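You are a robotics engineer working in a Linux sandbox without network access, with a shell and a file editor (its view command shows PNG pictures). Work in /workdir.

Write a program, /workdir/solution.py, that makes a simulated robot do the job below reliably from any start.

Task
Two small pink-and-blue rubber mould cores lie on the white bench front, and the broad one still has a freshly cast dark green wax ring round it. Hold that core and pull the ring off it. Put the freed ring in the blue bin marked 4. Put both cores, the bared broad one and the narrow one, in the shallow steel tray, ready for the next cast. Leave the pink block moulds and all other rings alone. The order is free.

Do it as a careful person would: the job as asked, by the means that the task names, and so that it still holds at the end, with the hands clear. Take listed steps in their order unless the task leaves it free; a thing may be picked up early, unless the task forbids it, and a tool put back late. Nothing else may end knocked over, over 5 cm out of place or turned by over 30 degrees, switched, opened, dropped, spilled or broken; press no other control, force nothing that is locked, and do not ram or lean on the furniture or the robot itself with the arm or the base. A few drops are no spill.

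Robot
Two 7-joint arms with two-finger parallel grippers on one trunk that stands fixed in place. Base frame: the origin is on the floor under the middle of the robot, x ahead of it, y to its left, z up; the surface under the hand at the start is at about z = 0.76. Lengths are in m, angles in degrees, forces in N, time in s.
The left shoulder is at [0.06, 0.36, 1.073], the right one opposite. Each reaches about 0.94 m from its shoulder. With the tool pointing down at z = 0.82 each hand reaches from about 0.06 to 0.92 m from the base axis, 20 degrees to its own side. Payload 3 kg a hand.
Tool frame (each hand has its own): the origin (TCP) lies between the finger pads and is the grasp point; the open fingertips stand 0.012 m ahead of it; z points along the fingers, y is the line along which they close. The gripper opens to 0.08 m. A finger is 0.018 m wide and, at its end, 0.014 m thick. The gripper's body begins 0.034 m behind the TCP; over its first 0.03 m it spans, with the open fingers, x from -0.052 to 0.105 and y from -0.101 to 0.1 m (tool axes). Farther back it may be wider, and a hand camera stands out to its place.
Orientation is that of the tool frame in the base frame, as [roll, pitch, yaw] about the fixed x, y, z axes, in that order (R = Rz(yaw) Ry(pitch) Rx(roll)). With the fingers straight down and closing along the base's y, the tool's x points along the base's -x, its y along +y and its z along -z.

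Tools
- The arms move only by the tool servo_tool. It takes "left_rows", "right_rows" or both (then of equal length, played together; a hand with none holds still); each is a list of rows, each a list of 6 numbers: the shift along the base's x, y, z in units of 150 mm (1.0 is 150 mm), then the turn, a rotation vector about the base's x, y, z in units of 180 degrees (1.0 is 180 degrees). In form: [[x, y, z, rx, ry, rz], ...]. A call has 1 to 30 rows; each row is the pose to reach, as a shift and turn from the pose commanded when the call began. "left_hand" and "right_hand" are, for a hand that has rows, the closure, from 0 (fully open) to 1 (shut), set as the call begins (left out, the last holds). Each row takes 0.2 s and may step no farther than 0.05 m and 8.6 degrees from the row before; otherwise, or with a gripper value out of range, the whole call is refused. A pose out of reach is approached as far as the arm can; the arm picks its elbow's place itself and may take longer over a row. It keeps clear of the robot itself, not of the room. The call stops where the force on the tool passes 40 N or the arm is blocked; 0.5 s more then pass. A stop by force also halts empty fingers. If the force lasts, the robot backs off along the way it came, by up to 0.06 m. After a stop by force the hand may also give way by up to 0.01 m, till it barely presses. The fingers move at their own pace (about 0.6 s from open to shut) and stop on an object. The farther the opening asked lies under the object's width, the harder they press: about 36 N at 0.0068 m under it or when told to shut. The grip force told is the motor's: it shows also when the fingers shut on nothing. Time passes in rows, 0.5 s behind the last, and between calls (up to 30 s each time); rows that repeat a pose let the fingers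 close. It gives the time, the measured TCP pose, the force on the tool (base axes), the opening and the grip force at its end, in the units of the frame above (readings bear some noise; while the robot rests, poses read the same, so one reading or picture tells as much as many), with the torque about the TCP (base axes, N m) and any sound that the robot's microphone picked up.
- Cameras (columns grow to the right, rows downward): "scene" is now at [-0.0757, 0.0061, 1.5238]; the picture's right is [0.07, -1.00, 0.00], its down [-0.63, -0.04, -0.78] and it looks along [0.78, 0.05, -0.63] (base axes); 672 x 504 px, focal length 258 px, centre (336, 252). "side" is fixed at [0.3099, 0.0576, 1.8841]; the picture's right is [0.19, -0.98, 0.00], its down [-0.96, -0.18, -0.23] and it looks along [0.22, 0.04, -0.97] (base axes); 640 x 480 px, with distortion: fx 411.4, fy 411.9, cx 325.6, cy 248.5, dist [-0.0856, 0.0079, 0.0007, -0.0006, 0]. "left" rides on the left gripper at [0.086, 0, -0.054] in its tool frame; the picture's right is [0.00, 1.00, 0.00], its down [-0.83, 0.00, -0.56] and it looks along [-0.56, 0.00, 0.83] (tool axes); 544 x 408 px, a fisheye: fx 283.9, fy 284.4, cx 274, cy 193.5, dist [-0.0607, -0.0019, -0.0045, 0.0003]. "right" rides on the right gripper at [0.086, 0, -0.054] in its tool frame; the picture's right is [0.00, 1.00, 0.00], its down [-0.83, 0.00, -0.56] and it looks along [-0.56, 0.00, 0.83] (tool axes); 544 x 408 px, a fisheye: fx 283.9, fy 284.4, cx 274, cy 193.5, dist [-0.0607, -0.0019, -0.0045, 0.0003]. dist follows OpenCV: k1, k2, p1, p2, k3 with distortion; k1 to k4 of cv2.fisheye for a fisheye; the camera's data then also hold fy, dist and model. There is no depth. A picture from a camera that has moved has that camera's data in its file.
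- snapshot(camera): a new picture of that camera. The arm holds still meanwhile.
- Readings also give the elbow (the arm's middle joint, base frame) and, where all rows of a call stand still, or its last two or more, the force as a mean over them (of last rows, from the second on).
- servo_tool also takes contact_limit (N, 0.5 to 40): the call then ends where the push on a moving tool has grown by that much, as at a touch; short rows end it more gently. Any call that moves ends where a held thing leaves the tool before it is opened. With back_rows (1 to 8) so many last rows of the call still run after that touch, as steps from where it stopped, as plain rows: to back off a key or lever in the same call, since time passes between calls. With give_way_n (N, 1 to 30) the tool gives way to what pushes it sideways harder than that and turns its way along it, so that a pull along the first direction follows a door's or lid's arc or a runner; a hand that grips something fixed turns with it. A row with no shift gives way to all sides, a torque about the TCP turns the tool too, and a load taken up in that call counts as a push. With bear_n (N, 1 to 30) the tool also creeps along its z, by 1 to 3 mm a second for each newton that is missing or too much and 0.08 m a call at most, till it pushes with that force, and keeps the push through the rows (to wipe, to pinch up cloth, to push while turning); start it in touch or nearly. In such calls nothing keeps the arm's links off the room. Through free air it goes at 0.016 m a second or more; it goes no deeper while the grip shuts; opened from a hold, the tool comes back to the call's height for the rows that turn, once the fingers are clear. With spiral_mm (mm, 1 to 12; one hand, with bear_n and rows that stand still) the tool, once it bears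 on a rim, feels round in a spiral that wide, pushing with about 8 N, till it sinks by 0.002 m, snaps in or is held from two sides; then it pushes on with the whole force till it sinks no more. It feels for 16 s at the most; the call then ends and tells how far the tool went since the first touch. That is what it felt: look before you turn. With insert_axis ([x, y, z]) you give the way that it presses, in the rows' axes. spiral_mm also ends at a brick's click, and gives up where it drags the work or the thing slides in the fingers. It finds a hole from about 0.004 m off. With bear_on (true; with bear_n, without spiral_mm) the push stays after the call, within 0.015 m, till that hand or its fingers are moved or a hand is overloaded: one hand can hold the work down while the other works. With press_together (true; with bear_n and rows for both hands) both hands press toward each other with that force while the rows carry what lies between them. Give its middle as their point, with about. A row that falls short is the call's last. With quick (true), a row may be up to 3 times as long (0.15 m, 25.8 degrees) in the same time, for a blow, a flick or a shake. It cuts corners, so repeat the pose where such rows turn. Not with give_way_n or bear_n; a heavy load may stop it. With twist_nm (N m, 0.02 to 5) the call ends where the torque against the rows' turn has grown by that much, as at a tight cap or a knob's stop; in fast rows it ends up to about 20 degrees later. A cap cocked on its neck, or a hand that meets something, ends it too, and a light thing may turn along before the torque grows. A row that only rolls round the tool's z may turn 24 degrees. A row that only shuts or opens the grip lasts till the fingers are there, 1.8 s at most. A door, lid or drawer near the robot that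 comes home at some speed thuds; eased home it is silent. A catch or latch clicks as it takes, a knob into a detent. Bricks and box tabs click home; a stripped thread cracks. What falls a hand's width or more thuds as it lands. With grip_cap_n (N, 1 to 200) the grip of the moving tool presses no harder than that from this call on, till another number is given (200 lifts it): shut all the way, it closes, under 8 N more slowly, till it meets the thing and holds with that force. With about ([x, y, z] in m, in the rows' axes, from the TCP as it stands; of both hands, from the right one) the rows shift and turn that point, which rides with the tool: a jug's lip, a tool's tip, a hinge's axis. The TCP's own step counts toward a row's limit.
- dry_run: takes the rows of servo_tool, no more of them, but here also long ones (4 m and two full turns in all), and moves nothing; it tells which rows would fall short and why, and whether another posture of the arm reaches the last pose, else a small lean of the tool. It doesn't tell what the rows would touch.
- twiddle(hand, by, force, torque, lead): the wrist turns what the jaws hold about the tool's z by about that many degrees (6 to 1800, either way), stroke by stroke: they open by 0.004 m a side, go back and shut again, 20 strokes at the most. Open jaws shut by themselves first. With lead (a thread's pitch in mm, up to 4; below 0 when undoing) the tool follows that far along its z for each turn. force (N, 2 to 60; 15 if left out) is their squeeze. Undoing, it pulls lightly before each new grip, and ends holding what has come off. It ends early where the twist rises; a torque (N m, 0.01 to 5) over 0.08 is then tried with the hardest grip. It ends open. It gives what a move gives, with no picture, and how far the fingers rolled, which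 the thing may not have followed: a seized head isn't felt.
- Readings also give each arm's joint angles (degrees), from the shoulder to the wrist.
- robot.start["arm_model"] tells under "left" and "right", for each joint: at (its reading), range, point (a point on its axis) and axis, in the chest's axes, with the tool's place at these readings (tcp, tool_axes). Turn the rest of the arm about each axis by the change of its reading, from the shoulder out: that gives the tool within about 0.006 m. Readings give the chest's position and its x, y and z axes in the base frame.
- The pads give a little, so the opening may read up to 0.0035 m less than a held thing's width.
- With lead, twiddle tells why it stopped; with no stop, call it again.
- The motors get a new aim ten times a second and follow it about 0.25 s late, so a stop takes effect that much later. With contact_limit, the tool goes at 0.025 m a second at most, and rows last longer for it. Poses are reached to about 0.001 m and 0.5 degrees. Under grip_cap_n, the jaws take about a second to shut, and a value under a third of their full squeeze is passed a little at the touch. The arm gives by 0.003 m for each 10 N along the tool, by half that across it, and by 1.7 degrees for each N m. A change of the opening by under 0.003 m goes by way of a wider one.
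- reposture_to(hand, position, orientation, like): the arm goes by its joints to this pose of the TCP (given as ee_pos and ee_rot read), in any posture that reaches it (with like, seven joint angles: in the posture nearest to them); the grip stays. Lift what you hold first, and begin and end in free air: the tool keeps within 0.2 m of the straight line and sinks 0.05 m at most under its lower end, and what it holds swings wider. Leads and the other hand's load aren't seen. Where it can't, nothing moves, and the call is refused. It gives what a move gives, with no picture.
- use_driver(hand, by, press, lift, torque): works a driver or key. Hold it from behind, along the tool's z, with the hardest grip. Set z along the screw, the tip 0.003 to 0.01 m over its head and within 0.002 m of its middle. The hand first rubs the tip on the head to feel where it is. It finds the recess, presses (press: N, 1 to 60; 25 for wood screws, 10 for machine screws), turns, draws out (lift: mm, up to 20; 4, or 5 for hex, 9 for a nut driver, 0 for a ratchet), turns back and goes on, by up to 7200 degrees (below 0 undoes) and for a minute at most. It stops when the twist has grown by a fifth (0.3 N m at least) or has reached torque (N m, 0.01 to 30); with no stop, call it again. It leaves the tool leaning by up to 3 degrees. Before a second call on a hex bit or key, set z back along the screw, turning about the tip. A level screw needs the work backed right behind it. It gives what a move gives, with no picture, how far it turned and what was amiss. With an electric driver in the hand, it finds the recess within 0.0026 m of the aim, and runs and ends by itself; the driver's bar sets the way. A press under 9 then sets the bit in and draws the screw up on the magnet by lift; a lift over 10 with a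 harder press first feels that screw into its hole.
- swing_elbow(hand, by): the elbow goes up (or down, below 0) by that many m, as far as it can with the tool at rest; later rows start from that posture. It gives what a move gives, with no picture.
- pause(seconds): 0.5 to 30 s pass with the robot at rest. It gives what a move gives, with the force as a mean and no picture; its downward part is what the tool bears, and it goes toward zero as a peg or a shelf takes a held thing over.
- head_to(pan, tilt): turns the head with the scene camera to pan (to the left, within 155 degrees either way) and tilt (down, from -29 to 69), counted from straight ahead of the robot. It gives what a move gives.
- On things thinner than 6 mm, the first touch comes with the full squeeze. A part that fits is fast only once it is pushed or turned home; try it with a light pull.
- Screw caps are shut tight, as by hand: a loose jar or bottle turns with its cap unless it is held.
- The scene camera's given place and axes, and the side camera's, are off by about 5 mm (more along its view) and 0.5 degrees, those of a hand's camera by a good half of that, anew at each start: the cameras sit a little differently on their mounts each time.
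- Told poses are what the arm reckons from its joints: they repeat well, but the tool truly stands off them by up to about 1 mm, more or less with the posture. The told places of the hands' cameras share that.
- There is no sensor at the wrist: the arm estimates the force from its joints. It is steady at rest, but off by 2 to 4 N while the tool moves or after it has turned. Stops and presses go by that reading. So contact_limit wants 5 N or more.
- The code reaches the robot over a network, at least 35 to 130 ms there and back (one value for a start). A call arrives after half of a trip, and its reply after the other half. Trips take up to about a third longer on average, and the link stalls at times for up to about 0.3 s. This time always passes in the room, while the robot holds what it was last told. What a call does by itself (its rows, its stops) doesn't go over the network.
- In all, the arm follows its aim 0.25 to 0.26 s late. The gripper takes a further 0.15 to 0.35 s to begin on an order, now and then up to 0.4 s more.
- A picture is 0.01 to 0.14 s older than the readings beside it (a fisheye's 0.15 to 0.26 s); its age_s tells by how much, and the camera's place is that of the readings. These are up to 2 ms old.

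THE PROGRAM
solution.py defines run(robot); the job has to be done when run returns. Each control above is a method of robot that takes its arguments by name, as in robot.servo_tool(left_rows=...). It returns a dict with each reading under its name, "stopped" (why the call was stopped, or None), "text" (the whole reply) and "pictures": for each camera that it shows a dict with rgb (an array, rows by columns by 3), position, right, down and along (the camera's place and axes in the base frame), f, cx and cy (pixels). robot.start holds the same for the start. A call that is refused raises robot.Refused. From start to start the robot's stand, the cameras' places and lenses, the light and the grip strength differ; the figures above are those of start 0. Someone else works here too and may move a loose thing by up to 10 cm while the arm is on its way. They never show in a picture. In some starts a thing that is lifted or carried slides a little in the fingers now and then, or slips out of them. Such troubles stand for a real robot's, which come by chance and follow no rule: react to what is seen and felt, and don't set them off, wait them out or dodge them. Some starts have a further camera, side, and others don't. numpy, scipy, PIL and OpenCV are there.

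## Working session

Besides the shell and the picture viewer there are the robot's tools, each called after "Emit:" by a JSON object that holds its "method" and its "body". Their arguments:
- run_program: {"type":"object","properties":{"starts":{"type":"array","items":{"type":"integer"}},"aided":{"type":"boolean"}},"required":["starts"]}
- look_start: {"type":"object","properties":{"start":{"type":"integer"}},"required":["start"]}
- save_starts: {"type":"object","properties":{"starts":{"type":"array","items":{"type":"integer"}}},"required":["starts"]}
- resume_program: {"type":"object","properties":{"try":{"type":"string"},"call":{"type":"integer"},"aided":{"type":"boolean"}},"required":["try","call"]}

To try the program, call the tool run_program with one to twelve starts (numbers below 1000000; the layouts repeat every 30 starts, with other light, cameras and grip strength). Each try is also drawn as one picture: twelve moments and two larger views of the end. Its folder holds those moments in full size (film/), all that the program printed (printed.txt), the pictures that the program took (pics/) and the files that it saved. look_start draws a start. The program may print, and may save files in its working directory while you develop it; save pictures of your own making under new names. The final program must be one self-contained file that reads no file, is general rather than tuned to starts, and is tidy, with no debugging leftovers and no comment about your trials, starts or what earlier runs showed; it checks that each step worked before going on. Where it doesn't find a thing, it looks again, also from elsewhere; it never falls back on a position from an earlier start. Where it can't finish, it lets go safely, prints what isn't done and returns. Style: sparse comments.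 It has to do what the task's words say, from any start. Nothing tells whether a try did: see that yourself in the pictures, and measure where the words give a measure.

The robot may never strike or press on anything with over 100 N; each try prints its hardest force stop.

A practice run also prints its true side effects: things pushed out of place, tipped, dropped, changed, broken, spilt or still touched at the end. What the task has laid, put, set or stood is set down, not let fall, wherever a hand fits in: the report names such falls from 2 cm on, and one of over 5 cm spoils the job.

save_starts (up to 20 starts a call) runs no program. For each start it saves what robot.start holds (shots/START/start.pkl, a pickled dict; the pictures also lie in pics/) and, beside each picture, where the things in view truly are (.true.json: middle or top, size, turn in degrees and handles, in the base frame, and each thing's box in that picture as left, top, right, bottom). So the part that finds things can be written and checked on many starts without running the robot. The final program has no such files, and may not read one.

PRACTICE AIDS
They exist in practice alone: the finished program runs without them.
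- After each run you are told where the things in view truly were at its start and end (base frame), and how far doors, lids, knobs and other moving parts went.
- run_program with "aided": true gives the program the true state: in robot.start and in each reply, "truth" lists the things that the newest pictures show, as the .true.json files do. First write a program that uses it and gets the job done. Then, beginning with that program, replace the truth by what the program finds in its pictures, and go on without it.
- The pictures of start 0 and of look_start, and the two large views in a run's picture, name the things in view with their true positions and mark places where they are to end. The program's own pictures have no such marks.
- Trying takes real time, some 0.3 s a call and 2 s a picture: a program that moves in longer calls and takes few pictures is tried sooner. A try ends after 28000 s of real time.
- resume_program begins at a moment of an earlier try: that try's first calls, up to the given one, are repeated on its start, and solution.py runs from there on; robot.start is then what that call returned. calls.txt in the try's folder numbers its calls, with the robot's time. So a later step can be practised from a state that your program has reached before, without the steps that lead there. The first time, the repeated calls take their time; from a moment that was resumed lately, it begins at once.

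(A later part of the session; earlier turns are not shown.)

```bash
cd /workdir && ls && ls runs | tail -12 && cat src/g_job.py
```

```text
build.sh
dev.py
e1.py
e2.py
e3.py
e4.py
e5.py
e6.py
e7.py
ed.py
f1.py
fault.py
geo.py
lib0.py
mont.py
pics
runs
shots
sm.py
solution.py
src
start0
t_bc.py
t_bin.py
t_cal.py
t_col.py
t_fit.py
t_lab.py
t_pl.py
t_th.py
t_wax.py
tl.py
tv.py
v
012_start104
012_start105
013_start23
013_start24
013_start25
013_start26
013_start27
013_start28
013_start29
013_start481516
013_start734201
013_start90210
# ---------------------------------------------------------------- the job

CARRY_Z = BENCH_Z + 0.125
LOOKOUTS = [np.array([x, y, BENCH_Z]) for x in (0.45, 0.33, 0.57) for y in (-0.05, 0.17, -0.25, 0.37)]
TRIES = 7


class Job:
    def __init__(self, robot):
        self.arms = Arms(robot)
        self.held = dict.fromkeys(SIDE)
        self.todo = ["narrow", "cast"]
        self.setbacks = dict.fromkeys(NAMES, 0)
        self.last_seen = dict.fromkeys(NAMES, LOOKOUTS[0])
        self.tray = self.bin = self.contents = None
        self.active = "right"

    # -------- moving about

    def park(self, hand):
        home = np.array([0.33, 0.48 * SIDE[hand], 1.1])
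        position, axes = self.arms.pose(hand)
        if np.linalg.norm(position - home) < 0.02:
            return
        raised = at_height(position, max(position[2], CARRY_Z))
        try:
            self.arms.move(hand, (raised, axes), (home, DOWN))
        except Trouble:
            self.arms.unwind(hand, home)
        if self.arms.wound_up(hand):
            self.arms.unwind(hand, home)

    def travel(self, hand, position, axes, **options):
        """Go to a pose by way of the carrying height. The other hand parks, unless it waits with the bared core."""
        other = self.held[OTHER[hand]]
        if other is None or other.kind != "broad":
            self.park(OTHER[hand])
        self.active = hand
        here, upright = self.arms.pose(hand)
        level = CARRY_Z if self.held[hand] else BENCH_Z + 0.09
        over = [(at_height(p, level), a) for p, a in ((here, upright), (position, axes)) if p[2] < level - 2 * MM]
        self.arms.move(hand, *over, (position, axes), **options)
        self.check_holds()

    def look_from(self, hand, position, axes):
        opening = None if self.held[hand] else WIDE_OPEN
        self.travel(hand, within_reach(hand, position, axes), axes, opening=opening)
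        view = self.arms.look(hand)
        self.check_holds()
        return view

    def look_down(self, hand, point, offset):
        position = at_height(point, max(point[2], BENCH_Z)) + offset
        if self.bin is not None:
            position[0] = min(position[0], self.bin.foot[0] - 0.18)
        return self.look_from(hand, position, DOWN)

    def hand_for(self, point):
        return self.active if SIDE[self.active] * point[1] > -0.2 else OTHER[self.active]

    def check_holds(self):
        for hand, thing in self.held.items():
            if thing is not None and self.arms.width(hand) < EMPTY:
                self.held[hand] = None
                self.last_seen[thing.kind] = at_height(self.arms.pose(hand)[0], BENCH_Z)
                raise Trouble(f"the {NAMES[thing.kind]} slipped out of the {hand} hand")

    def refit_held(self, hand, views, kinds=None):
        """Look how the held thing now sits in the fingers."""
        position, axes = self.arms.pose(hand)
        known = self.held[hand].out_of(position, axes)
        fingers = self.arms.fingers("left") + self.arms.fingers("right")
        patches = [Patch(view, known.position, among=fingers) for view in views]
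        fits = []
        for kind in kinds or [known.kind]:
            seat = known.axes @ RING_SEAT * ((kind == "ring") - (known.kind == "ring"))
            guess = Thing(kind, known.position + seat - position, known.axes)
            swung = [guess.out_of(position, turn(axes[:, 1], angle)) for angle in range(-40, 41, 10)]
            fits.append(fit(swung[4], patches, PINCHED, (position, axes)))
            if fits[-1].match < 0.8:
                fits.append(fit(best_of(swung, patches, 2.5)[0], patches, 3 * PINCHED, (position, axes)))
        thing = best_of(fits, patches)[0]
        note('held', hand, tell(thing), '| in hand', tell(thing.into(position, axes)), [round(f.match, 2) for f in fits])  # dev
        if thing.match > 0.6:
            self.held[hand] = thing.into(position, axes)
        return thing

    # -------- finding things

    def survey(self):
        tilted, views = turn(Y, 10) @ DOWN, []
        for hand in ("left", "right"):
            pictures = []
            for y in (0.19, 0.04):
                self.travel(hand, np.array([0.42, y * SIDE[hand], BENCH_Z + 0.15]), tilted, opening=WIDE_OPEN)
                pictures.append(self.arms.picture(hand))
            self.arms.mounts[hand] = camera_mount(pictures)
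            note('mount', hand, self.arms.mounts[hand], *[camera_mount([p]) for p in pictures])  # dev
            views += [View(picture, tilted @ self.arms.mounts[hand]) for picture in pictures]
        for view in views:
            found = find_tray(view, view.origin + 0.1 * X, 0.16)
            if found is not None and found.score > 0.72:
                self.tray = found
                break
        self.find_bin("right")

    def find_bin(self, hand):
        forward = turn(Y, -25) @ DOWN
        for x, y in itertools.product((0.5, 0.55), (-0.02, 0.1, -0.12, 0.24)):
            first = self.look_from(hand, np.array([x, y, 1.06]), forward)
            for rough in labels_with(4, first):
                bearing = turn(Z, heading(rough - first.origin))
                views, found = [first], None
                for aside in (0.06, -0.04):
                    view = self.look_from(hand, at_height(rough + bearing @ (-0.31, aside, 0), 1.05), bearing @ forward)
                    views.append(view)
                    for label in labels_with(4, view):
                        if apart(label, rough) < 0.08:
                            found = fit_bin(views, label)
                            note('bin', found.foot, heading(found.axes[:, 0]), found.score)  # dev
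                if found is not None and found.score > 0.4:
                    views.append(self.look_into(hand, found))
                    found = refit_bin(views, found)
                    note('bin', found.foot, heading(found.axes[:, 0]), found.score, refit_bin(views[-1:], found).score)  # dev
                    if found.score > 0.45:
                        self.bin, self.contents = found, bin_contents(views[-1], found)
                        return
        raise NotFound("bin 4 was not found")

    def look_into(self, hand, found):
        return self.look_from(hand, found.at([-0.06, 0.04 * SIDE[hand], 0.2]), found.axes @ turn(Y, -20) @ DOWN)

    def find_tray(self, hand):
        """Look at the tray from straight above it; gives that view."""
        known = [] if self.tray is None else [self.tray.foot]
        for place in known + sorted(LOOKOUTS, key=lambda p: apart(p, LOOKOUTS[1])):
            if SIDE[hand] * place[1] < -0.36:
                continue
            for _ in range(3):
                view = self.look_down(hand, place, (0.01, 0, 0.14))
                found = find_tray(view, place, 0.16)
                if found is None or found.score < 0.6:
                    break
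                if apart(found.foot, place) < 0.04 and found.score > 0.74:
                    self.tray = found
                    return view
                place = found.foot
        raise NotFound("the tray was not found")

    def inspect(self, hand, point, kind):
        """The things that lie at a point, and the two close views that show them."""
        views, lines = [], []
        for aside in (0.04, -0.04):
            view = self.look_down(hand, at_height(point, BENCH_Z), (0.025, aside, 0.09))
            near = min(sightings(view, kind), key=lambda p: apart(p, point), default=None)
            views.append(view)
            if near is not None and apart(near, point) < 0.035:
                lines.append((view, near))
        if not lines:
            return [], views
        point, leeway = lines[0][1], LYING
        if len(lines) == 2:
            point, leeway = crossing([(v.origin, unit(p - v.origin)) for v, p in lines])[0], LYING_ANYWHERE
        things = things_at([view for view, _ in lines], point, ["ring"] if kind == "ring" else CORES, leeway)
        note('inspect', len(lines), point, *map(tell, things))  # dev
        return things, views

    def search(self, kind):
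        """Find a loose thing, first where it was last seen; gives it with the close views."""
        last, checked, met = self.last_seen[kind], [], set()
        # A ring that lies far off is one of the others.
        radius = 0.35 if kind == "ring" else 1.0
        for place in [last] + sorted((p for p in LOOKOUTS if apart(p, last) < radius), key=partial(apart, last)):
            view = self.look_down(self.hand_for(place), at_height(place, BENCH_Z), (-0.02, 0, 0.125))
            for point in sorted(sightings(view, kind), key=partial(apart, last)):
                if apart(point, place) > 0.2 or apart(point, last) > radius or any(apart(point, p) < 0.02 for p in checked):
                    continue
                glance = identify([view], point, ["ring"] if kind == "ring" else CORES, LYING)
                note('glance', tell(glance))  # dev
                alone = glance.match > 0.9 and apart(glance.position, point) < 7 * MM
                if glance.match < 0.3 or alone and (glance.kind == "narrow") != (kind == "narrow"):
                    continue
                checked.append(point)
                things, views = self.inspect(self.hand_for(point), point, kind)
                for thing in things:
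                    self.last_seen[thing.kind] = thing.position
                    met.add(thing.kind)
                    if thing.kind == kind:
                        return thing, views
        if kind == "cast" and "broad" in met or kind == "broad" and "cast" in met and "ring" in self.todo:
            self.plan(ring_is_off=kind == "cast")
        raise NotFound(f"the {NAMES[kind]} was not found")

    def floor_under(self, thing):
        if self.tray is not None and self.tray.margin(thing.position, TRAY_HALF) > 0:
            level = BENCH_Z + TRAY_FLOOR
        else:
            level = BENCH_Z
        return level if abs(thing.bottom() - level) < 6 * MM else thing.bottom()

    def obstacles(self, views, around):
        groups = [mould_points(views, around)]
        for core in sightings(views[-1], "broad"):
            if apart(core, around) > 0.02:
                groups.append(core + np.array(list(itertools.product((-8, 8), (-8, 8), (0, 5)))) * MM)
        if self.tray is not None:
            rim = [(x, y) for t in np.linspace(-1, 1, 25) for s in (-1, 1) for x, y in ((s, t), (t, s))]
            groups.append(self.tray.at([(*(p * TRAY_HALF), TRAY_RIM) for p in np.array(rim)]))
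        if self.bin is not None:
            walls = self.bin.at(bin_walls())
            groups.append(walls + (around[1] - self.bin.foot[1]) * Y)
        return np.vstack(groups)

    # -------- the steps

    def fetch(self, kind):
        if kind == "cast" and self.bin is None:
            self.find_bin(self.active)
        if kind == "ring" and apart(self.last_seen[kind], self.bin.foot) < 0.16 and self.ring_in_bin(self.active):
            return
        thing, views = self.search(kind)
        floor, obstacles = self.floor_under(thing), self.obstacles(views, thing.position)
        thing = fit(replace(thing, position=thing.position + (floor - thing.bottom()) * Z),
                    [Patch(view, thing.position) for view in views], LYING)
        if toppled(thing):
            self.tip_over(self.active, thing, obstacles)
            raise Trouble(f"the {NAMES[kind]} stood upright and was laid flat")
        for hand, position, axes, opening in grasps(thing, floor, obstacles, self.active):
            if self.arms.reaches(hand, (at_height(position, CARRY_Z), axes), (position, axes)):
                break
        else:
            raise Trouble(f"the {NAMES[kind]} is out of reach")
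        for back in (0.075, 0.022):
            if back > 0.05:
                self.travel(hand, position - back * axes[:, 2], axes, opening=opening)
            else:
                self.arms.move(hand, (position - back * axes[:, 2], axes), step=0.015)
            again = fit(thing, [Patch(self.arms.look(hand), thing.position, among=self.arms.fingers(hand))], LYING)
            note('again', tell(again))  # dev
            if again.match < 0.7 or apart(again.position, thing.position) > 5 * MM or (again.axes * thing.axes).sum() < 2.95:
                raise Trouble(f"the {NAMES[kind]} is no longer where it was")
            position, thing = position + at_height(again.position - thing.position, 0), again
        if self.arms.feel(hand, position, 2.5 * MM):
            if self.arms.pose(hand)[0][2] > position[2] + 4 * MM:
                raise Trouble(f"the fingers met something beside the {NAMES[kind]}")
            self.arms.shift(hand, 0.7 * MM * Z)
        self.arms.grip(hand, 0)
        held = thing.into(*self.arms.pose(hand))
        self.held[hand] = replace(held, position=held.position - held.at(GRIP_POINT[kind])[1] * Y)
        self.check_holds()
        self.arms.shift(hand, -0.03 * axes[:, 2], step=0.01)
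        self.check_holds()
        if self.refit_held(hand, [self.arms.look(hand)]).match < 0.4:
            self.set_down(hand, position, axes, floor)
            raise Trouble(f"the {NAMES[kind]} was badly gripped")

    def tip_over(self, hand, thing, obstacles):
        """Nudge the top of an upright thing sideways with the shut fingers."""
        points = thing.points()
        top = points[points[:, 2].argmax()]
        position = at_height(top, top[2] + 3 * MM)
        across = unit(at_height(thing.axes[:, 0 if thing.kind == "ring" else 2], 0))
        axes = turn(Z, wrap(heading(across) - 90, 180)) @ DOWN
        push = max((across, -across), key=lambda way: clearance(obstacles, position - 0.032 * way, axes, 0))
        self.travel(hand, position - 0.032 * push + 0.02 * Z, axes, opening=0)
        if not self.arms.feel(hand, position - 0.032 * push, 4 * MM):
            self.arms.feel(hand, position + 0.015 * push, 4 * MM)

    def set_down(self, hand, position, axes, floor):
        """Lower the held thing till it rests on a level, let go and rise."""
        self.travel(hand, at_height(position, floor + 0.06), axes)
        self.refit_held(hand, [self.arms.look(hand)])
        self.check_holds()
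        thing = self.held[hand].out_of(np.zeros(3), axes)
        height = floor + max(-thing.bottom(), tip_drop(axes))
        if not self.arms.feel(hand, at_height(position, height + 7 * MM), 5 * MM):
            self.arms.feel(hand, at_height(position, max(height - 3 * MM, floor + tip_drop(axes) + MM)), 1.2 * MM)
        self.check_holds()
        if self.arms.pose(hand)[0][2] > height + 9 * MM:
            raise Trouble(f"the {NAMES[thing.kind]} met something on the way down")
        self.let_go(hand)
        self.arms.shift(hand, 0.04 * Z, step=0.015)

    def let_go(self, hand):
        thing, self.held[hand] = self.held[hand].out_of(*self.arms.pose(hand)), None
        self.last_seen[thing.kind] = thing.position
        self.arms.grip(hand, self.arms.width(hand) + RELEASE)

    def pull_ring(self, holder):
        side, source = SIDE[holder], self.last_seen["cast"]
        meeting = np.array([np.clip(source[0] + 0.01, 0.4, 0.5), np.clip(source[1] + 0.04 * side, -0.14, 0.14),
                            BENCH_Z + 0.15])
        length = DOWN @ self.held[holder].axes[:, 0]
        pitch = np.degrees(np.arcsin(length[2])) * np.sign(length[0])
        self.travel(holder, at_height(self.arms.pose(holder)[0], meeting[2]), self.arms.pose(holder)[1])
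        self.travel(holder, meeting, turn(X, -57 * side) @ turn(Y, np.clip(pitch, -12, 12)) @ DOWN)
        try:
            if self.take_sprue(holder):
                self.draw_off(holder)
        finally:
            self.part_hands(holder)
        if "cast" in self.todo:
            for hand in filter(self.held.get, SIDE):
                self.set_down(hand, source, DOWN, BENCH_Z)
            raise Trouble("the ring did not come off")

    def take_sprue(self, holder):
        """Bring the other hand to the sprue's knob, aiming anew on the way, and pinch it."""
        puller = OTHER[holder]
        cast = self.held[holder].out_of(*self.arms.pose(holder))
        position, axes = sprue_grasp(cast, self.arms.pose(holder)[1])
        self.arms.move(puller, (position - 0.15 * axes[:, 2], axes), opening=30 * MM)
        for back in (0.06, 0.025, 0, 0, 0):
            self.arms.move(puller, (position - back * axes[:, 2], axes), step=0.01 + back / 3)
            cast = self.refit_held(holder, [self.arms.look(holder), self.arms.look(puller)])
            self.check_holds()
            if cast.match < 0.65 or abs(self.held[holder].axes[0, 0]) < 0.75 or abs(self.held[holder].axes[1, 1]) < 0.9:
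                break
            aimed, (position, axes) = position, sprue_grasp(cast, self.arms.pose(holder)[1])
            if back == 0 and np.linalg.norm(position - aimed) < 2.5 * MM:
                self.arms.move(puller, (position, axes))
                self.arms.grip(puller, 0)
                return 1.5 * MM < self.arms.width(puller) < 8 * MM
        return False

    def draw_off(self, holder):
        """Draw the pinched ring over the core's blue end and see what each hand then holds."""
        puller = OTHER[holder]
        cast = self.held[holder].out_of(*self.arms.pose(holder))
        position, axes = self.arms.pose(puller)
        ring = Thing("ring", cast.at(RING_SEAT), cast.axes).into(position, axes)
        clear = position + 0.024 * cast.axes[:, 0]
        for goal, step in ((clear, 3 * MM), (clear - 0.04 * axes[:, 2], 0.02)):
            attempt(self.arms.move, puller, (goal, axes), step=step)
        view = self.arms.look(puller)
        self.last_seen.update(dict.fromkeys(("ring", "broad", "cast"), at_height(cast.position, BENCH_Z)))
        if self.arms.width(puller) > EMPTY:
            self.held[puller] = ring
        if self.arms.width(holder) < EMPTY:
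            self.held[holder] = None
        if all(self.held.values()):
            self.held[holder] = replace(self.held[holder], kind="broad")
            self.refit_held(puller, [view])
        elif self.held[puller]:
            self.refit_held(puller, [view], ["ring", "cast"])
        elif self.held[holder]:
            self.refit_held(holder, [view], ["broad", "cast"])
        if any(thing and thing.kind != "cast" for thing in self.held.values()):
            self.plan(ring_is_off=True)

    def part_hands(self, holder):
        puller = OTHER[holder]
        if not self.held[puller]:
            self.arms.grip(puller, 30 * MM)
            attempt(self.arms.shift, puller, -0.05 * self.arms.pose(puller)[1][:, 2])
        attempt(self.arms.shift, holder, 0.06 * SIDE[holder] * Y)
        self.arms.unwind(puller, at_height(self.arms.pose(puller)[0] + 0.03 * SIDE[puller] * Y, BENCH_Z + 0.2))

    def bin_ring(self, hand):
        view = self.look_from(hand, self.bin.at([-0.17, 0, 0.115]), self.bin.axes @ turn(Y, -30) @ DOWN)
        again = refit_bin([view], self.bin)
        note('bin again', again.foot, heading(again.axes[:, 0]), again.score)  # dev
        if again.score < 0.3 or apart(again.foot, self.bin.foot) > 8 * MM:
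            self.find_bin(hand)
            raise Trouble("bin 4 was no longer where it had been")
        self.refit_held(hand, [view])
        for position, axes, nudge in bin_places(self.bin, self.held[hand], self.arms.width(hand), self.contents):
            above = position + 0.04 * Z
            before = above - 0.07 * self.bin.axes[:, 0]
            if self.arms.reaches(hand, (before, axes), (above, axes), (position, axes)):
                break
        else:
            raise Trouble("bin 4 is out of reach")
        self.arms.move(hand, (before + 0.01 * Z, axes), step=0.02)
        try:
            touched = self.arms.feel(hand, above, 5 * MM) or self.arms.feel(hand, position + 6 * MM * Z, 4 * MM)
            if not touched:
                self.arms.feel(hand, position - 2 * MM * Z, MM)
            if np.linalg.norm(self.arms.pose(hand)[0] - position) > 0.015:
                self.check_holds()
                raise Trouble("the hand met something in the bin")
            self.let_go(hand)
            self.arms.feel(hand, self.arms.pose(hand)[0] + nudge, 3 * MM)
        finally:
            here = self.arms.pose(hand)[0]
            self.arms.move(hand, (at_height(here, above[2]), axes), (before + 0.02 * Z, axes), step=0.015)
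        if not self.ring_in_bin(hand):
            raise Trouble("the ring does not show in the bin")

    def ring_in_bin(self, hand):
        now = bin_contents(self.look_into(hand, self.bin), self.bin)
        new = [p for p in now if not len(self.contents) or np.linalg.norm(self.contents - p, axis=1).min() > 5 * MM]
        note('new wax', len(new), len(now), len(self.contents), np.mean(new, 0) if new else '')  # dev
        self.arms.move(hand, (self.bin.at([-0.22, 0, 0.17]), DOWN))
        if len(new) >= 12:
            self.todo.remove("ring")
        return "ring" not in self.todo

    def tray_core(self, hand):
        kind = self.held[hand].kind
        view = self.find_tray(hand)
        taken = [p for p in sightings(view, kind) if self.tray.margin(p, TRAY_HALF) > 0]
        for position, axes in tray_places(self.tray, self.held[hand], taken, self.obstacles([view], self.tray.foot))[:12]:
            if self.arms.reaches(hand, (position, axes)):
                self.set_down(hand, position, axes, BENCH_Z + TRAY_FLOOR)
                self.todo.remove(kind)
                return self.check_tray(hand)
        raise Trouble("the tray is out of reach")

    def check_tray(self, hand):
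        view = self.find_tray(hand)
        cores = [identify([view], p, CORES[1:], LYING) for p in sightings(view, "broad", BENCH_Z + TRAY_FLOOR)
                 if self.tray.margin(p, TRAY_HALF) > 0]
        note('in tray', *[tell(core) for core in cores])  # dev
        inside = [c.kind for c in cores if c.match > 0.6 and self.tray.margin(c.points(), TRAY_HALF) > 0]
        laid = [kind for kind in CORES[1:] if kind not in self.todo and (kind == "narrow" or "cast" not in self.todo)]
        if len(inside) < len(laid):
            self.todo += [kind for kind in laid if kind not in inside]
            raise Trouble("a core does not show in the tray")

    # -------- the order of work

    def plan(self, ring_is_off):
        self.todo = (["ring", "broad"] if ring_is_off else ["cast"]) + [kind for kind in self.todo if kind == "narrow"]

    def next_step(self):
        """The kind to work on and the call that does so; what is held comes first."""
        steps = {"ring": self.bin_ring, "broad": self.tray_core, "narrow": self.tray_core, "cast": self.pull_ring}
        in_hand = {thing.kind: hand for hand, thing in self.held.items() if thing}
        for kind, step in steps.items():
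            if kind in in_hand and self.setbacks[kind] < TRIES:
                return kind, partial(step, in_hand[kind])
        for kind in reversed(steps):
            if kind in in_hand:
                return kind, partial(self.give_up, in_hand[kind])
        for kind in self.todo:
            if self.setbacks[kind] < TRIES:
                return kind, partial(self.fetch, kind)
        return None, None

    def give_up(self, hand):
        """Lay a thing that cannot be put away on the bench, where the broad core was taken from."""
        if self.setbacks[self.held[hand].kind] < TRIES + 3:
            self.set_down(hand, self.last_seen["cast"], DOWN, BENCH_Z)
        else:
            self.arms.feel(hand, at_height(self.arms.pose(hand)[0], BENCH_Z + TIP), 4 * MM)
            self.let_go(hand)

    def work(self):
        attempt(self.survey)
        for _ in range(8 * TRIES):
            kind, step = self.next_step()
            if step is None:
                return
            note('STEP', kind, step.func.__name__, *step.args)  # dev
            try:
                self.check_holds()
                step()
            except Trouble as trouble:
                print(f"Setback: {trouble}.")
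                self.setbacks[kind] += trouble.weight


def run(robot):
    job = Job(robot)
    job.work()
    for hand in SIDE:
        attempt(job.park, hand)
    left = {"cast": "the ring is still on the broad core, and neither is put away", "ring": "the ring is not in bin 4",
            "broad": "the broad core is not in the tray", "narrow": "the narrow core is not in the tray"}
    print("Not done: " + "; ".join(left[kind] for kind in job.todo) + "." if job.todo else "Done.")
```

```bash
cd /workdir && cat src/e_arms.py src/f_plans.py
```

```text
# ---------------------------------------------------------------- the arms

WIDE_OPEN, EMPTY = 80 * MM, 1.2 * MM
TIP, PAD_HALF = 12 * MM, 9 * MM
ELBOW_UP = [5, 10, 20, 135, 0, 40, 25]


def clearance(points, position, axes, opening):
    """The least distance from points to a hand at that pose; below 0 where one is inside it."""
    if not len(points):
        return 1.0
    gap = opening / MM / 2
    low, high = np.array([[(-10, gap, -12), (10, gap + 14, 12)], [(-12, gap, -34), (12, gap + 38, -12)],
                          [(-30, -101, -150), (30, 101, -34)], [(-52, -30, -100), (105, 30, -34)]]).swapaxes(0, 1) * MM
    local = (points - position) @ axes
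    local[:, 1] = np.abs(local[:, 1])
    out = np.maximum(low - local[:, None], local[:, None] - high)
    return float((np.linalg.norm(np.maximum(out, 0), axis=2) + np.minimum(out.max(2), 0)).min())


def tip_drop(axes):
    """How far the fingertips reach below the TCP."""
    return -TIP * axes[2, 2] + PAD_HALF * abs(axes[2, 0])


def within_reach(hand, position, axes):
    """The nearest position on that level at which the arm is neither stretched out nor folded up."""
    wrist = position - 0.207 * axes[:, 2] - (0.06, 0.36 * SIDE[hand], 1.073)
    span = np.linalg.norm(wrist)
    return position + unit(at_height(wrist, 0)) * (np.clip(span, 0.36, 0.785) - span)


class Arms:
    def __init__(self, robot):
        self.robot, self.readings = robot, robot.start
        self.mounts = {hand: np.zeros(3) for hand in SIDE}

    def pose(self, hand):
        axes = Rotation.from_euler("xyz", self.readings[hand + "_ee_rot"], degrees=True).as_matrix()
        return np.array(self.readings[hand + "_ee_pos"], float), axes

    def width(self, hand):
        return self.readings[hand + "_gripper_width"]

    def fingers(self, hand):
        """The fingertips as pieces that hide what lies behind them."""
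        position, axes = self.pose(hand)
        gap = self.width(hand) / MM / 2
        box = np.array(list(itertools.product((-10, 10), (gap, gap + 13), (-12, 8)))) * MM
        return [(PLAIN, position + box * (1, side, 1) @ axes.T) for side in (-1, 1)]

    def picture(self, hand):
        self.readings = self.robot.pause(seconds=0.5)
        return self.robot.snapshot(camera=hand)["pictures"][hand]

    def look(self, hand):
        return View(self.picture(hand), self.pose(hand)[1] @ self.mounts[hand])

    def course(self, hand, stops, step):
        """Poses a row apart; turns are counted from straight down, so that the wrist never winds round."""
        marks = [np.append(p, Rotation.from_matrix(axes @ DOWN.T).as_rotvec()) for p, axes in [self.pose(hand), *stops]]
        poses = []
        for a, b in zip(marks, marks[1:]):
            count = int(max(np.linalg.norm((b - a)[:3]) / step, np.linalg.norm((b - a)[3:]) / np.radians(8))) + 1
            poses += [(m[:3], Rotation.from_rotvec(m[3:]).as_matrix() @ DOWN) for m in np.linspace(a, b, count + 1)[1:]]
        return poses + poses[-1:]

    def rows(self, hand, poses):
        position, axes = self.pose(hand)
        return [np.append((p - position) / 0.15, Rotation.from_matrix(a @ axes.T).as_rotvec() / np.pi).tolist()
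                for p, a in poses]

    def reaches(self, hand, *stops):
        poses = self.course(hand, stops, 0.04)
        rows = self.rows(hand, poses[::-(len(poses) // 20 + 1)][::-1])
        try:
            return "fall short" not in self.robot.dry_run(**{hand + "_rows": rows})["text"]
        except self.robot.Refused:
            return False

    def wound_up(self, hand):
        return bool((np.abs(self.readings[hand + "_joint angles"])[[0, 2, 4]] > (35, 25, 25)).any())

    def unwind(self, hand, position):
        """Go by the joints to a position, pointing down, with the elbow up."""
        try:
            self.readings = self.robot.reposture_to(hand=hand, position=position.tolist(),
                                                    orientation=[180, 0, 180], like=ELBOW_UP)
        except self.robot.Refused as refusal:
            note('refused', refusal)  # dev
            self.move(hand, (position, DOWN))

    def servo(self, hand, rows, opening=None, **options):
        if opening is not None:
            options[hand + "_hand"] = float(np.clip(1 - opening / WIDE_OPEN, 0, 1))
        try:
            self.readings = self.robot.servo_tool(**{hand + "_rows": rows}, **options)
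        except self.robot.Refused as refusal:
            raise Trouble(f"a move of the {hand} arm was refused: {refusal}") from refusal
        return self.readings["stopped"]

    def move(self, hand, *stops, step=0.04, **options):
        poses = self.course(hand, stops, step)
        for first in range(0, len(poses), 30):
            stopped = self.servo(hand, self.rows(hand, poses[first:first + 30]), **options)
            if stopped:
                raise Trouble(f"the {hand} arm stopped: {stopped}")
        position, axes = self.pose(hand)
        if np.linalg.norm(position - poses[-1][0]) > 6 * MM or np.abs(axes - poses[-1][1]).max() > 0.06:
            raise Trouble(f"the {hand} arm fell short")

    def feel(self, hand, position, step):
        """Go straight toward a position; True where a touch ends the move."""
        poses = self.course(hand, [(position, self.pose(hand)[1])], step)
        return any(self.servo(hand, self.rows(hand, poses[first:first + 30]), contact_limit=6)
                   for first in range(0, len(poses), 30))

    def shift(self, hand, by, **options):
        position, axes = self.pose(hand)
        self.move(hand, (position + by, axes), **options)

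    def grip(self, hand, opening):
        self.servo(hand, [[0.0] * 6], opening)


# ---------------------------------------------------------------- plans

GRIP_POINT = {"cast": -10 * MM * X, "broad": -3 * MM * X, "narrow": -4 * MM * X, "ring": np.zeros(3)}
KNOB = RING_SEAT + 42 * MM * Y
RELEASE = 9 * MM


def crowding(gap, wanted=10 * MM):
    """The cost of having less room than wanted."""
    return max(wanted - gap, 0) / (2 * MM)


def toppled(thing):
    """Whether a core stands on its end, or the sprue points up where the hand would come."""
    on_end = thing.kind != "ring" and abs(thing.axes[2, 0]) > 0.7
    return on_end or thing.kind in ("cast", "ring") and thing.axes[2, 1] > 0.7


def grasps(thing, floor, obstacles, ready):
    """Ways to take a lying thing, as (hand, position, axes, opening), the best first."""
    point = thing.at(GRIP_POINT[thing.kind])
    length = -thing.axes[:, 1] if thing.kind == "ring" else thing.axes[:, 0]
    plans = []
    for hand, about, lean in itertools.product(SIDE, (0, 180), (0, -15, 15, 30)):
        yaw = wrap(heading(length) + about)
        axes = turn(Z, yaw) @ turn(Y, lean) @ DOWN
        # The sprue has to point at the other hand once this one faces forward again.
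        if thing.kind == "cast" and SIDE[hand] * (axes[:, 1] @ thing.axes[:, 1]) > 0:
            continue
        height = floor + tip_drop(axes) + MM
        position = point + axes[:, 2] * (height - point[2]) / axes[2, 2]
        opening = (40 if thing.kind == "ring" else 33) * MM
        cost = abs(lean) / 12 + (abs(yaw + 20 * SIDE[hand]) / 100) ** 2 + (hand != ready)
        cost += crowding(clearance(obstacles, position, axes, opening))
        cost += 50 * apart(position, within_reach(hand, position, axes))
        plans.append((cost, hand, position, axes, opening))
    plans.sort(key=lambda plan: plan[0])
    note('grasps', [(round(p[0], 1), p[1]) for p in plans[:4]], clearance(obstacles, *plans[0][2:]))  # dev
    return [plan[1:] for plan in plans]


def sprue_grasp(cast, holder_axes):
    """The pose that pinches the sprue's knob along the core's axis, leaning away from the holding hand."""
    sprue = cast.axes[:, 1]
    outward = cast.axes[:, 2] * np.sign(cast.axes[:, 2] @ holder_axes[:, 2])
    z = -np.cos(np.radians(33)) * sprue - np.sin(np.radians(33)) * outward
    return cast.at(KNOB), frame(z, np.cross(z, outward))


def tray_places(tray, held, taken, obstacles):
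    """Poses over the tray's floor for a hand that holds a core, the best first."""
    plans = []
    for x, y, yaw in itertools.product(range(-20, 21, 10), range(-36, 37, 12), (0, -90, 90)):
        axes = tray.axes @ turn(Z, yaw) @ DOWN
        position = tray.at([x * MM, y * MM, TRAY_FLOOR + TIP])
        core = held.out_of(position, axes)
        cost = abs(x + 5) / 20 + abs(abs(y) - 26) / 12 + abs(yaw) / 45 + y / 200
        cost += crowding(clearance(obstacles, position, axes, 30 * MM))
        cost += crowding(tray.margin(core.points(), TRAY_HALF), 15 * MM)
        for other in taken:
            cost += crowding(apart(other, core.position), 45 * MM)
            cost += crowding(clearance(other[None], position, axes, 30 * MM), 20 * MM)
        plans.append((cost, position, axes))
    return [plan[1:] for plan in sorted(plans, key=lambda plan: plan[0])]


def bin_places(found, held, width, contents):
    """Ways to stand the held ring on a free part of the bin's floor, as (position, axes, nudge), the best first.

    The nudge is the sideways move that then lays a ring standing on its signet flat.
    """
    walls, plans = bin_walls(), []
    for pitch, roll in itertools.product((25, 35, 45, 55), (-28, -12, 12, 28)):
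        axes = turn((-0.78, 0, 0.63), roll) @ turn(Y, -pitch) @ DOWN
        ring = held.out_of(np.zeros(3), axes)
        points = ring.points()
        low, high = sorted((ring.at(-13 * MM * Y), ring.at(40 * MM * Y)), key=lambda end: end[2])
        nudge = np.sign(roll) * (46 - 0.6 * abs(roll)) * MM * Y * (ring.axes[2, 1] > 0.6)
        lying = np.linspace(low, low + 53 * MM * unit(at_height(high - low + nudge, 0)), 5)
        options = []
        for x, y, fall in itertools.product(range(-80, -29, 5), range(-30, 31, 6), (0, 6, 12, 20, 30)):
            position = np.array([x, y, fall]) * MM + (BIN_FLOOR - points[:, 2].min()) * Z
            cost = 5 * abs(ring.axes[2, 1]) + fall / 2
            cost += 3 * crowding((BIN_INSIDE - np.abs(position + points)[:, :2]).min(), 9 * MM)
            cost += 0.4 * crowding((BIN_INSIDE - np.abs(position + lying)[:, :2]).min(), 10 * MM)
            if len(contents):
                gaps = np.linalg.norm((position + lying[:, None] - contents)[..., :2], axis=2).min(1)
                cost += crowding(gaps[0], 17 * MM) + 0.3 * crowding(gaps[1], 14 * MM)
            options.append((cost, position))
        best = (np.inf, None)
        for cost, position in sorted(options, key=lambda option: option[0]):
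            if cost >= best[0]:
                break
            room = min(clearance(walls, p, axes, width + RELEASE) for p in (position, position + nudge))
            best = min(best, (cost + 6 * crowding(room, 7 * MM), position), key=lambda option: option[0])
        plans.append((best[0], found.at(best[1]), found.axes @ axes, found.axes @ nudge))
        if best[0] < 9: note('   bin place', pitch, roll, round(best[0], 1), best[1], high - low, nudge)  # dev
    return [plan[1:] for plan in sorted(plans, key=lambda plan: plan[0])]
```

```bash
cd /workdir && cat sm.py; cat dev.py | head -80; grep -n -E "STEP|held|Setback|bin place|new wax|in tray" runs/013_start26/log.txt | cut -c1-260
```

```text
import sys,glob,re
for d in sorted(glob.glob(f'/workdir/runs/{sys.argv[1]}_start*'),key=lambda d:int(d.split('start')[1])):
    print('=====',d.split('/')[-1])
    L=open(d+'/log.txt').read().split('\n')
    pat=sys.argv[2] if len(sys.argv)>2 else 'PRINT|stopped|refused|dry|Error|pause'
    for l in L:
        if re.search(pat,l): print(l[:int(sys.argv[3]) if len(sys.argv)>3 else 260])

# ---- development harness
import pickle as _pk, time as _tm, traceback as _tb
_F = None
def note(*a):
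    global _F
    if _F is None: _F = open('log.txt', 'w')
    print(*[np.round(x, 4) if isinstance(x, (np.ndarray, float)) else x for x in a], file=_F, flush=True)
def tell(t):
    return f"{t.kind} m={t.match:.2f} {t.position.round(4)} ypr={Rotation.from_matrix(t.axes).as_euler('ZYX', degrees=True).round()} bot={t.bottom():.4f}"
_KEEP = ('broad mould core', 'narrow mould core', 'freshly cast wax ring')
class Logger:
    def __init__(s, r):
        s.r = r; s.start = r.start; s.Refused = r.Refused; s.n = 0; s.T = {}; s.truth(r.start); s.last = r.start
        s.faults = list(pick_fault()) if 'pick_fault' in globals() else []
        if 'pick_fault' in globals(): note('FAULTS', s.faults, _os.getcwd())
    def truth(s, o):
        for t in o.get('truth') or []:
            p = t.get('centre') or t.get('top'); k = t['name']
            if sum(u['name'] == k for u in o['truth']) > 1 or k in ('wax ring', 'ring mould', 'mould top'): continue
            new = (p, t.get('yaw'), t.get('tilt'))
            if k in s.T and (np.abs(np.subtract(s.T[k][0], p)).max() > 0.0015) or (k not in s.T and k in _KEEP):
                note('      T', k, *new, t.get('foot_top_z'))
            elif k in s.T: continue
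            s.T[k] = new
    def __getattr__(s, name):
        f = getattr(s.r, name)
        def call(**k):
            s.n += 1
            if s.faults and name == 'servo_tool' and s.n >= s.faults[0][0]:
                _, h, share, more = s.faults.pop(0)
                key = 'left_rows' if 'left_rows' in k else 'right_rows'
                rows = np.array(k[key]); cut = int(len(rows) * share)
                if cut:
                    f(**{**k, key: rows[:cut].tolist()})
                    b = rows[cut - 1]
                    k[key] = [np.append(r[:3] - b[:3], (Rotation.from_rotvec(r[3:] * np.pi) * Rotation.from_rotvec(b[3:] * np.pi).inv()).as_rotvec() / np.pi).tolist() for r in rows[cut:]]
                f(**{h + '_rows': [[0.0] * 6], h + '_hand': float(np.clip(1 - (s.last[h + '_gripper_width'] + more) / 0.08, 0, 1))})
                q = f(**{h + '_rows': [[0.0] * 6], h + '_hand': 1.0})
                note('  FAULT', h, q[h + '_ee_pos'], q[h + '_gripper_width'], q.get('sound'))
            o = f(**k)
            if name == 'snapshot':
                _pk.dump({**o, 'readings': {a: b for a, b in s.last.items() if a.startswith(('left_', 'right_'))}}, open('p%03d.pkl' % s.n, 'wb')); note('  #%d snap' % s.n, k['camera'])
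            elif name == 'pause':
                s.last = o
                if o.get('sound') or o['stopped']: note('  pause', o.get('sound'), o['stopped'])
            elif name == 'dry_run':
                if 'short' in o['text']: note('  dry', o['text'][:200])
            elif 'left_ee_pos' in o:
                s.last = o
                h = k.get('hand') or ('left' if 'left_rows' in k else 'right')
                note('  #%d' % s.n, name[:5], h[0], len(k.get(h + '_rows', [])), 't', o['clock'], o[h + '_ee_pos'], np.round(o[h + '_ee_rot']).astype(int).tolist(), 'F', o[h + '_force'], 'w', o['left_gripper_width'], o['right_gripper_width'], 'q', np.round(o[h + '_joint angles']).astype(int).tolist(), (o['stopped'] or '').replace('the force on the tool changed by as much as was asked', 'TOUCH').split(';')[0], *[v for a, v in o.items() if 'sound' in a or 'heard' in a])
            s.truth(o)
            return o
        return call
_run = run
def print(*a, **k):
    import builtins
    builtins.print(*a, **k)
    if not k: note('PRINT', *a)
def run(robot):
    try: _run(Logger(robot))
    except Exception:
        note(_tb.format_exc()); raise
28:STEP narrow fetch narrow
50:held right narrow m=0.97 [ 0.5132 -0.0749  0.7962] ypr=[11. -2. -0.] bot=0.7903 | in hand narrow m=0.97 [-0.0049 -0.0005  0.0073] ypr=[180.   2. 180.] bot=0.0015 [0.97]
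51:STEP narrow tray_core right
59:held right narrow m=0.87 [0.4336 0.1949 0.8153] ypr=[-0. -1. -1.] bot=0.8094 | in hand narrow m=0.87 [-0.0065 -0.0009  0.0079] ypr=[180.   1. 179.] bot=0.0021 [0.87]
69:in tray
70:PRINT Setback: a core does not show in the tray.
71:STEP cast fetch cast
93:held right cast m=0.82 [0.4496 0.008  0.7986] ypr=[ 21. -14.  -1.] bot=0.7895 | in hand cast m=0.82 [-0.0115 -0.0004  0.0042] ypr=[-179.   15.  179.] bot=-0.0095 [0.82]
94:STEP cast pull_ring right
105:held right cast m=0.87 [ 0.4687 -0.0279  0.9074] ypr=[-3. -2. 55.] bot=0.8944 | in hand cast m=0.87 [-0.011  -0.0006  0.0026] ypr=[-180.   16.  178.] bot=-0.0113 [0.87]
109:held right cast m=0.90 [ 0.4684 -0.0284  0.9074] ypr=[-3. -2. 54.] bot=0.8944 | in hand cast m=0.90 [-0.0105 -0.0008  0.0024] ypr=[-180.   15.  177.] bot=-0.0114 [0.9]
113:held right cast m=0.92 [ 0.4686 -0.0283  0.9075] ypr=[-2. -2. 55.] bot=0.8945 | in hand cast m=0.92 [-0.0107 -0.0007  0.0023] ypr=[180.  15. 178.] bot=-0.0114 [0.92]
121:held left ring m=0.85 [0.5037 0.0039 0.9245] ypr=[-2. -1. 51.] bot=0.9113 | in hand ring m=0.85 [0.0205 0.0005 0.0385] ypr=[ 89.  -0. -61.] bot=0.0028 [0.85]
126:STEP ring bin_ring left
131:held left ring m=0.87 [0.6678 0.0192 0.9363] ypr=[80.  1. 83.] bot=0.9230 | in hand ring m=0.87 [ 0.0141 -0.0007  0.0385] ypr=[ 90.  -2. -67.] bot=0.0008 [0.87]
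132:   bin place 35 12 7.0 [-0.08   -0.024   0.0566] [-0.012   0.0083  0.0509] [0.     0.0388 0.    ]
133:   bin place 35 28 7.5 [-0.075  -0.024   0.0609] [-0.0142  0.0168  0.0482] [0.     0.0292 0.    ]
134:   bin place 45 12 6.1 [-0.08   -0.024   0.0543] [-0.0207  0.0067  0.0483] [0.     0.0388 0.    ]
150:new wax 58 920 784 [-0.074 -0.027  0.008]
152:STEP broad tray_core right
161:held right broad m=0.99 [0.4501 0.2433 0.8194] ypr=[ -1. -15.  -2.] bot=0.8100 | in hand broad m=0.99 [-0.0101 -0.0008  0.0036] ypr=[-179.   15.  179.] bot=-0.0052 [0.99]
172:in tray narrow m=0.96 [0.4312 0.1962 0.7689] ypr=[-0. -1. 90.] bot=0.7617 broad m=0.97 [0.451  0.243  0.7684] ypr=[-1. -0.  2.] bot=0.7628
173:STEP narrow fetch narrow
194:held right narrow m=0.94 [0.4319 0.1954 0.799 ] ypr=[-3.  3. 86.] bot=0.7914 | in hand narrow m=0.94 [-0.0057 -0.0007  0.0072] ypr=[-177.   -2.  -94.] bot=-0.0006 [0.94]
195:STEP narrow tray_core right
203:held right narrow m=0.85 [0.4167 0.1953 0.8381] ypr=[  1. -15.  91.] bot=0.8285 | in hand narrow m=0.85 [ 0.012  -0.0004 -0.0148] ypr=[179.  15. -89.] bot=-0.0231 [0.73, 0.85]
213:in tray narrow m=0.97 [0.4326 0.1961 0.7689] ypr=[ 0. -1. 90.] bot=0.7618 broad m=0.96 [0.4508 0.2431 0.7682] ypr=[-1.  1.  1.] bot=0.7626
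```

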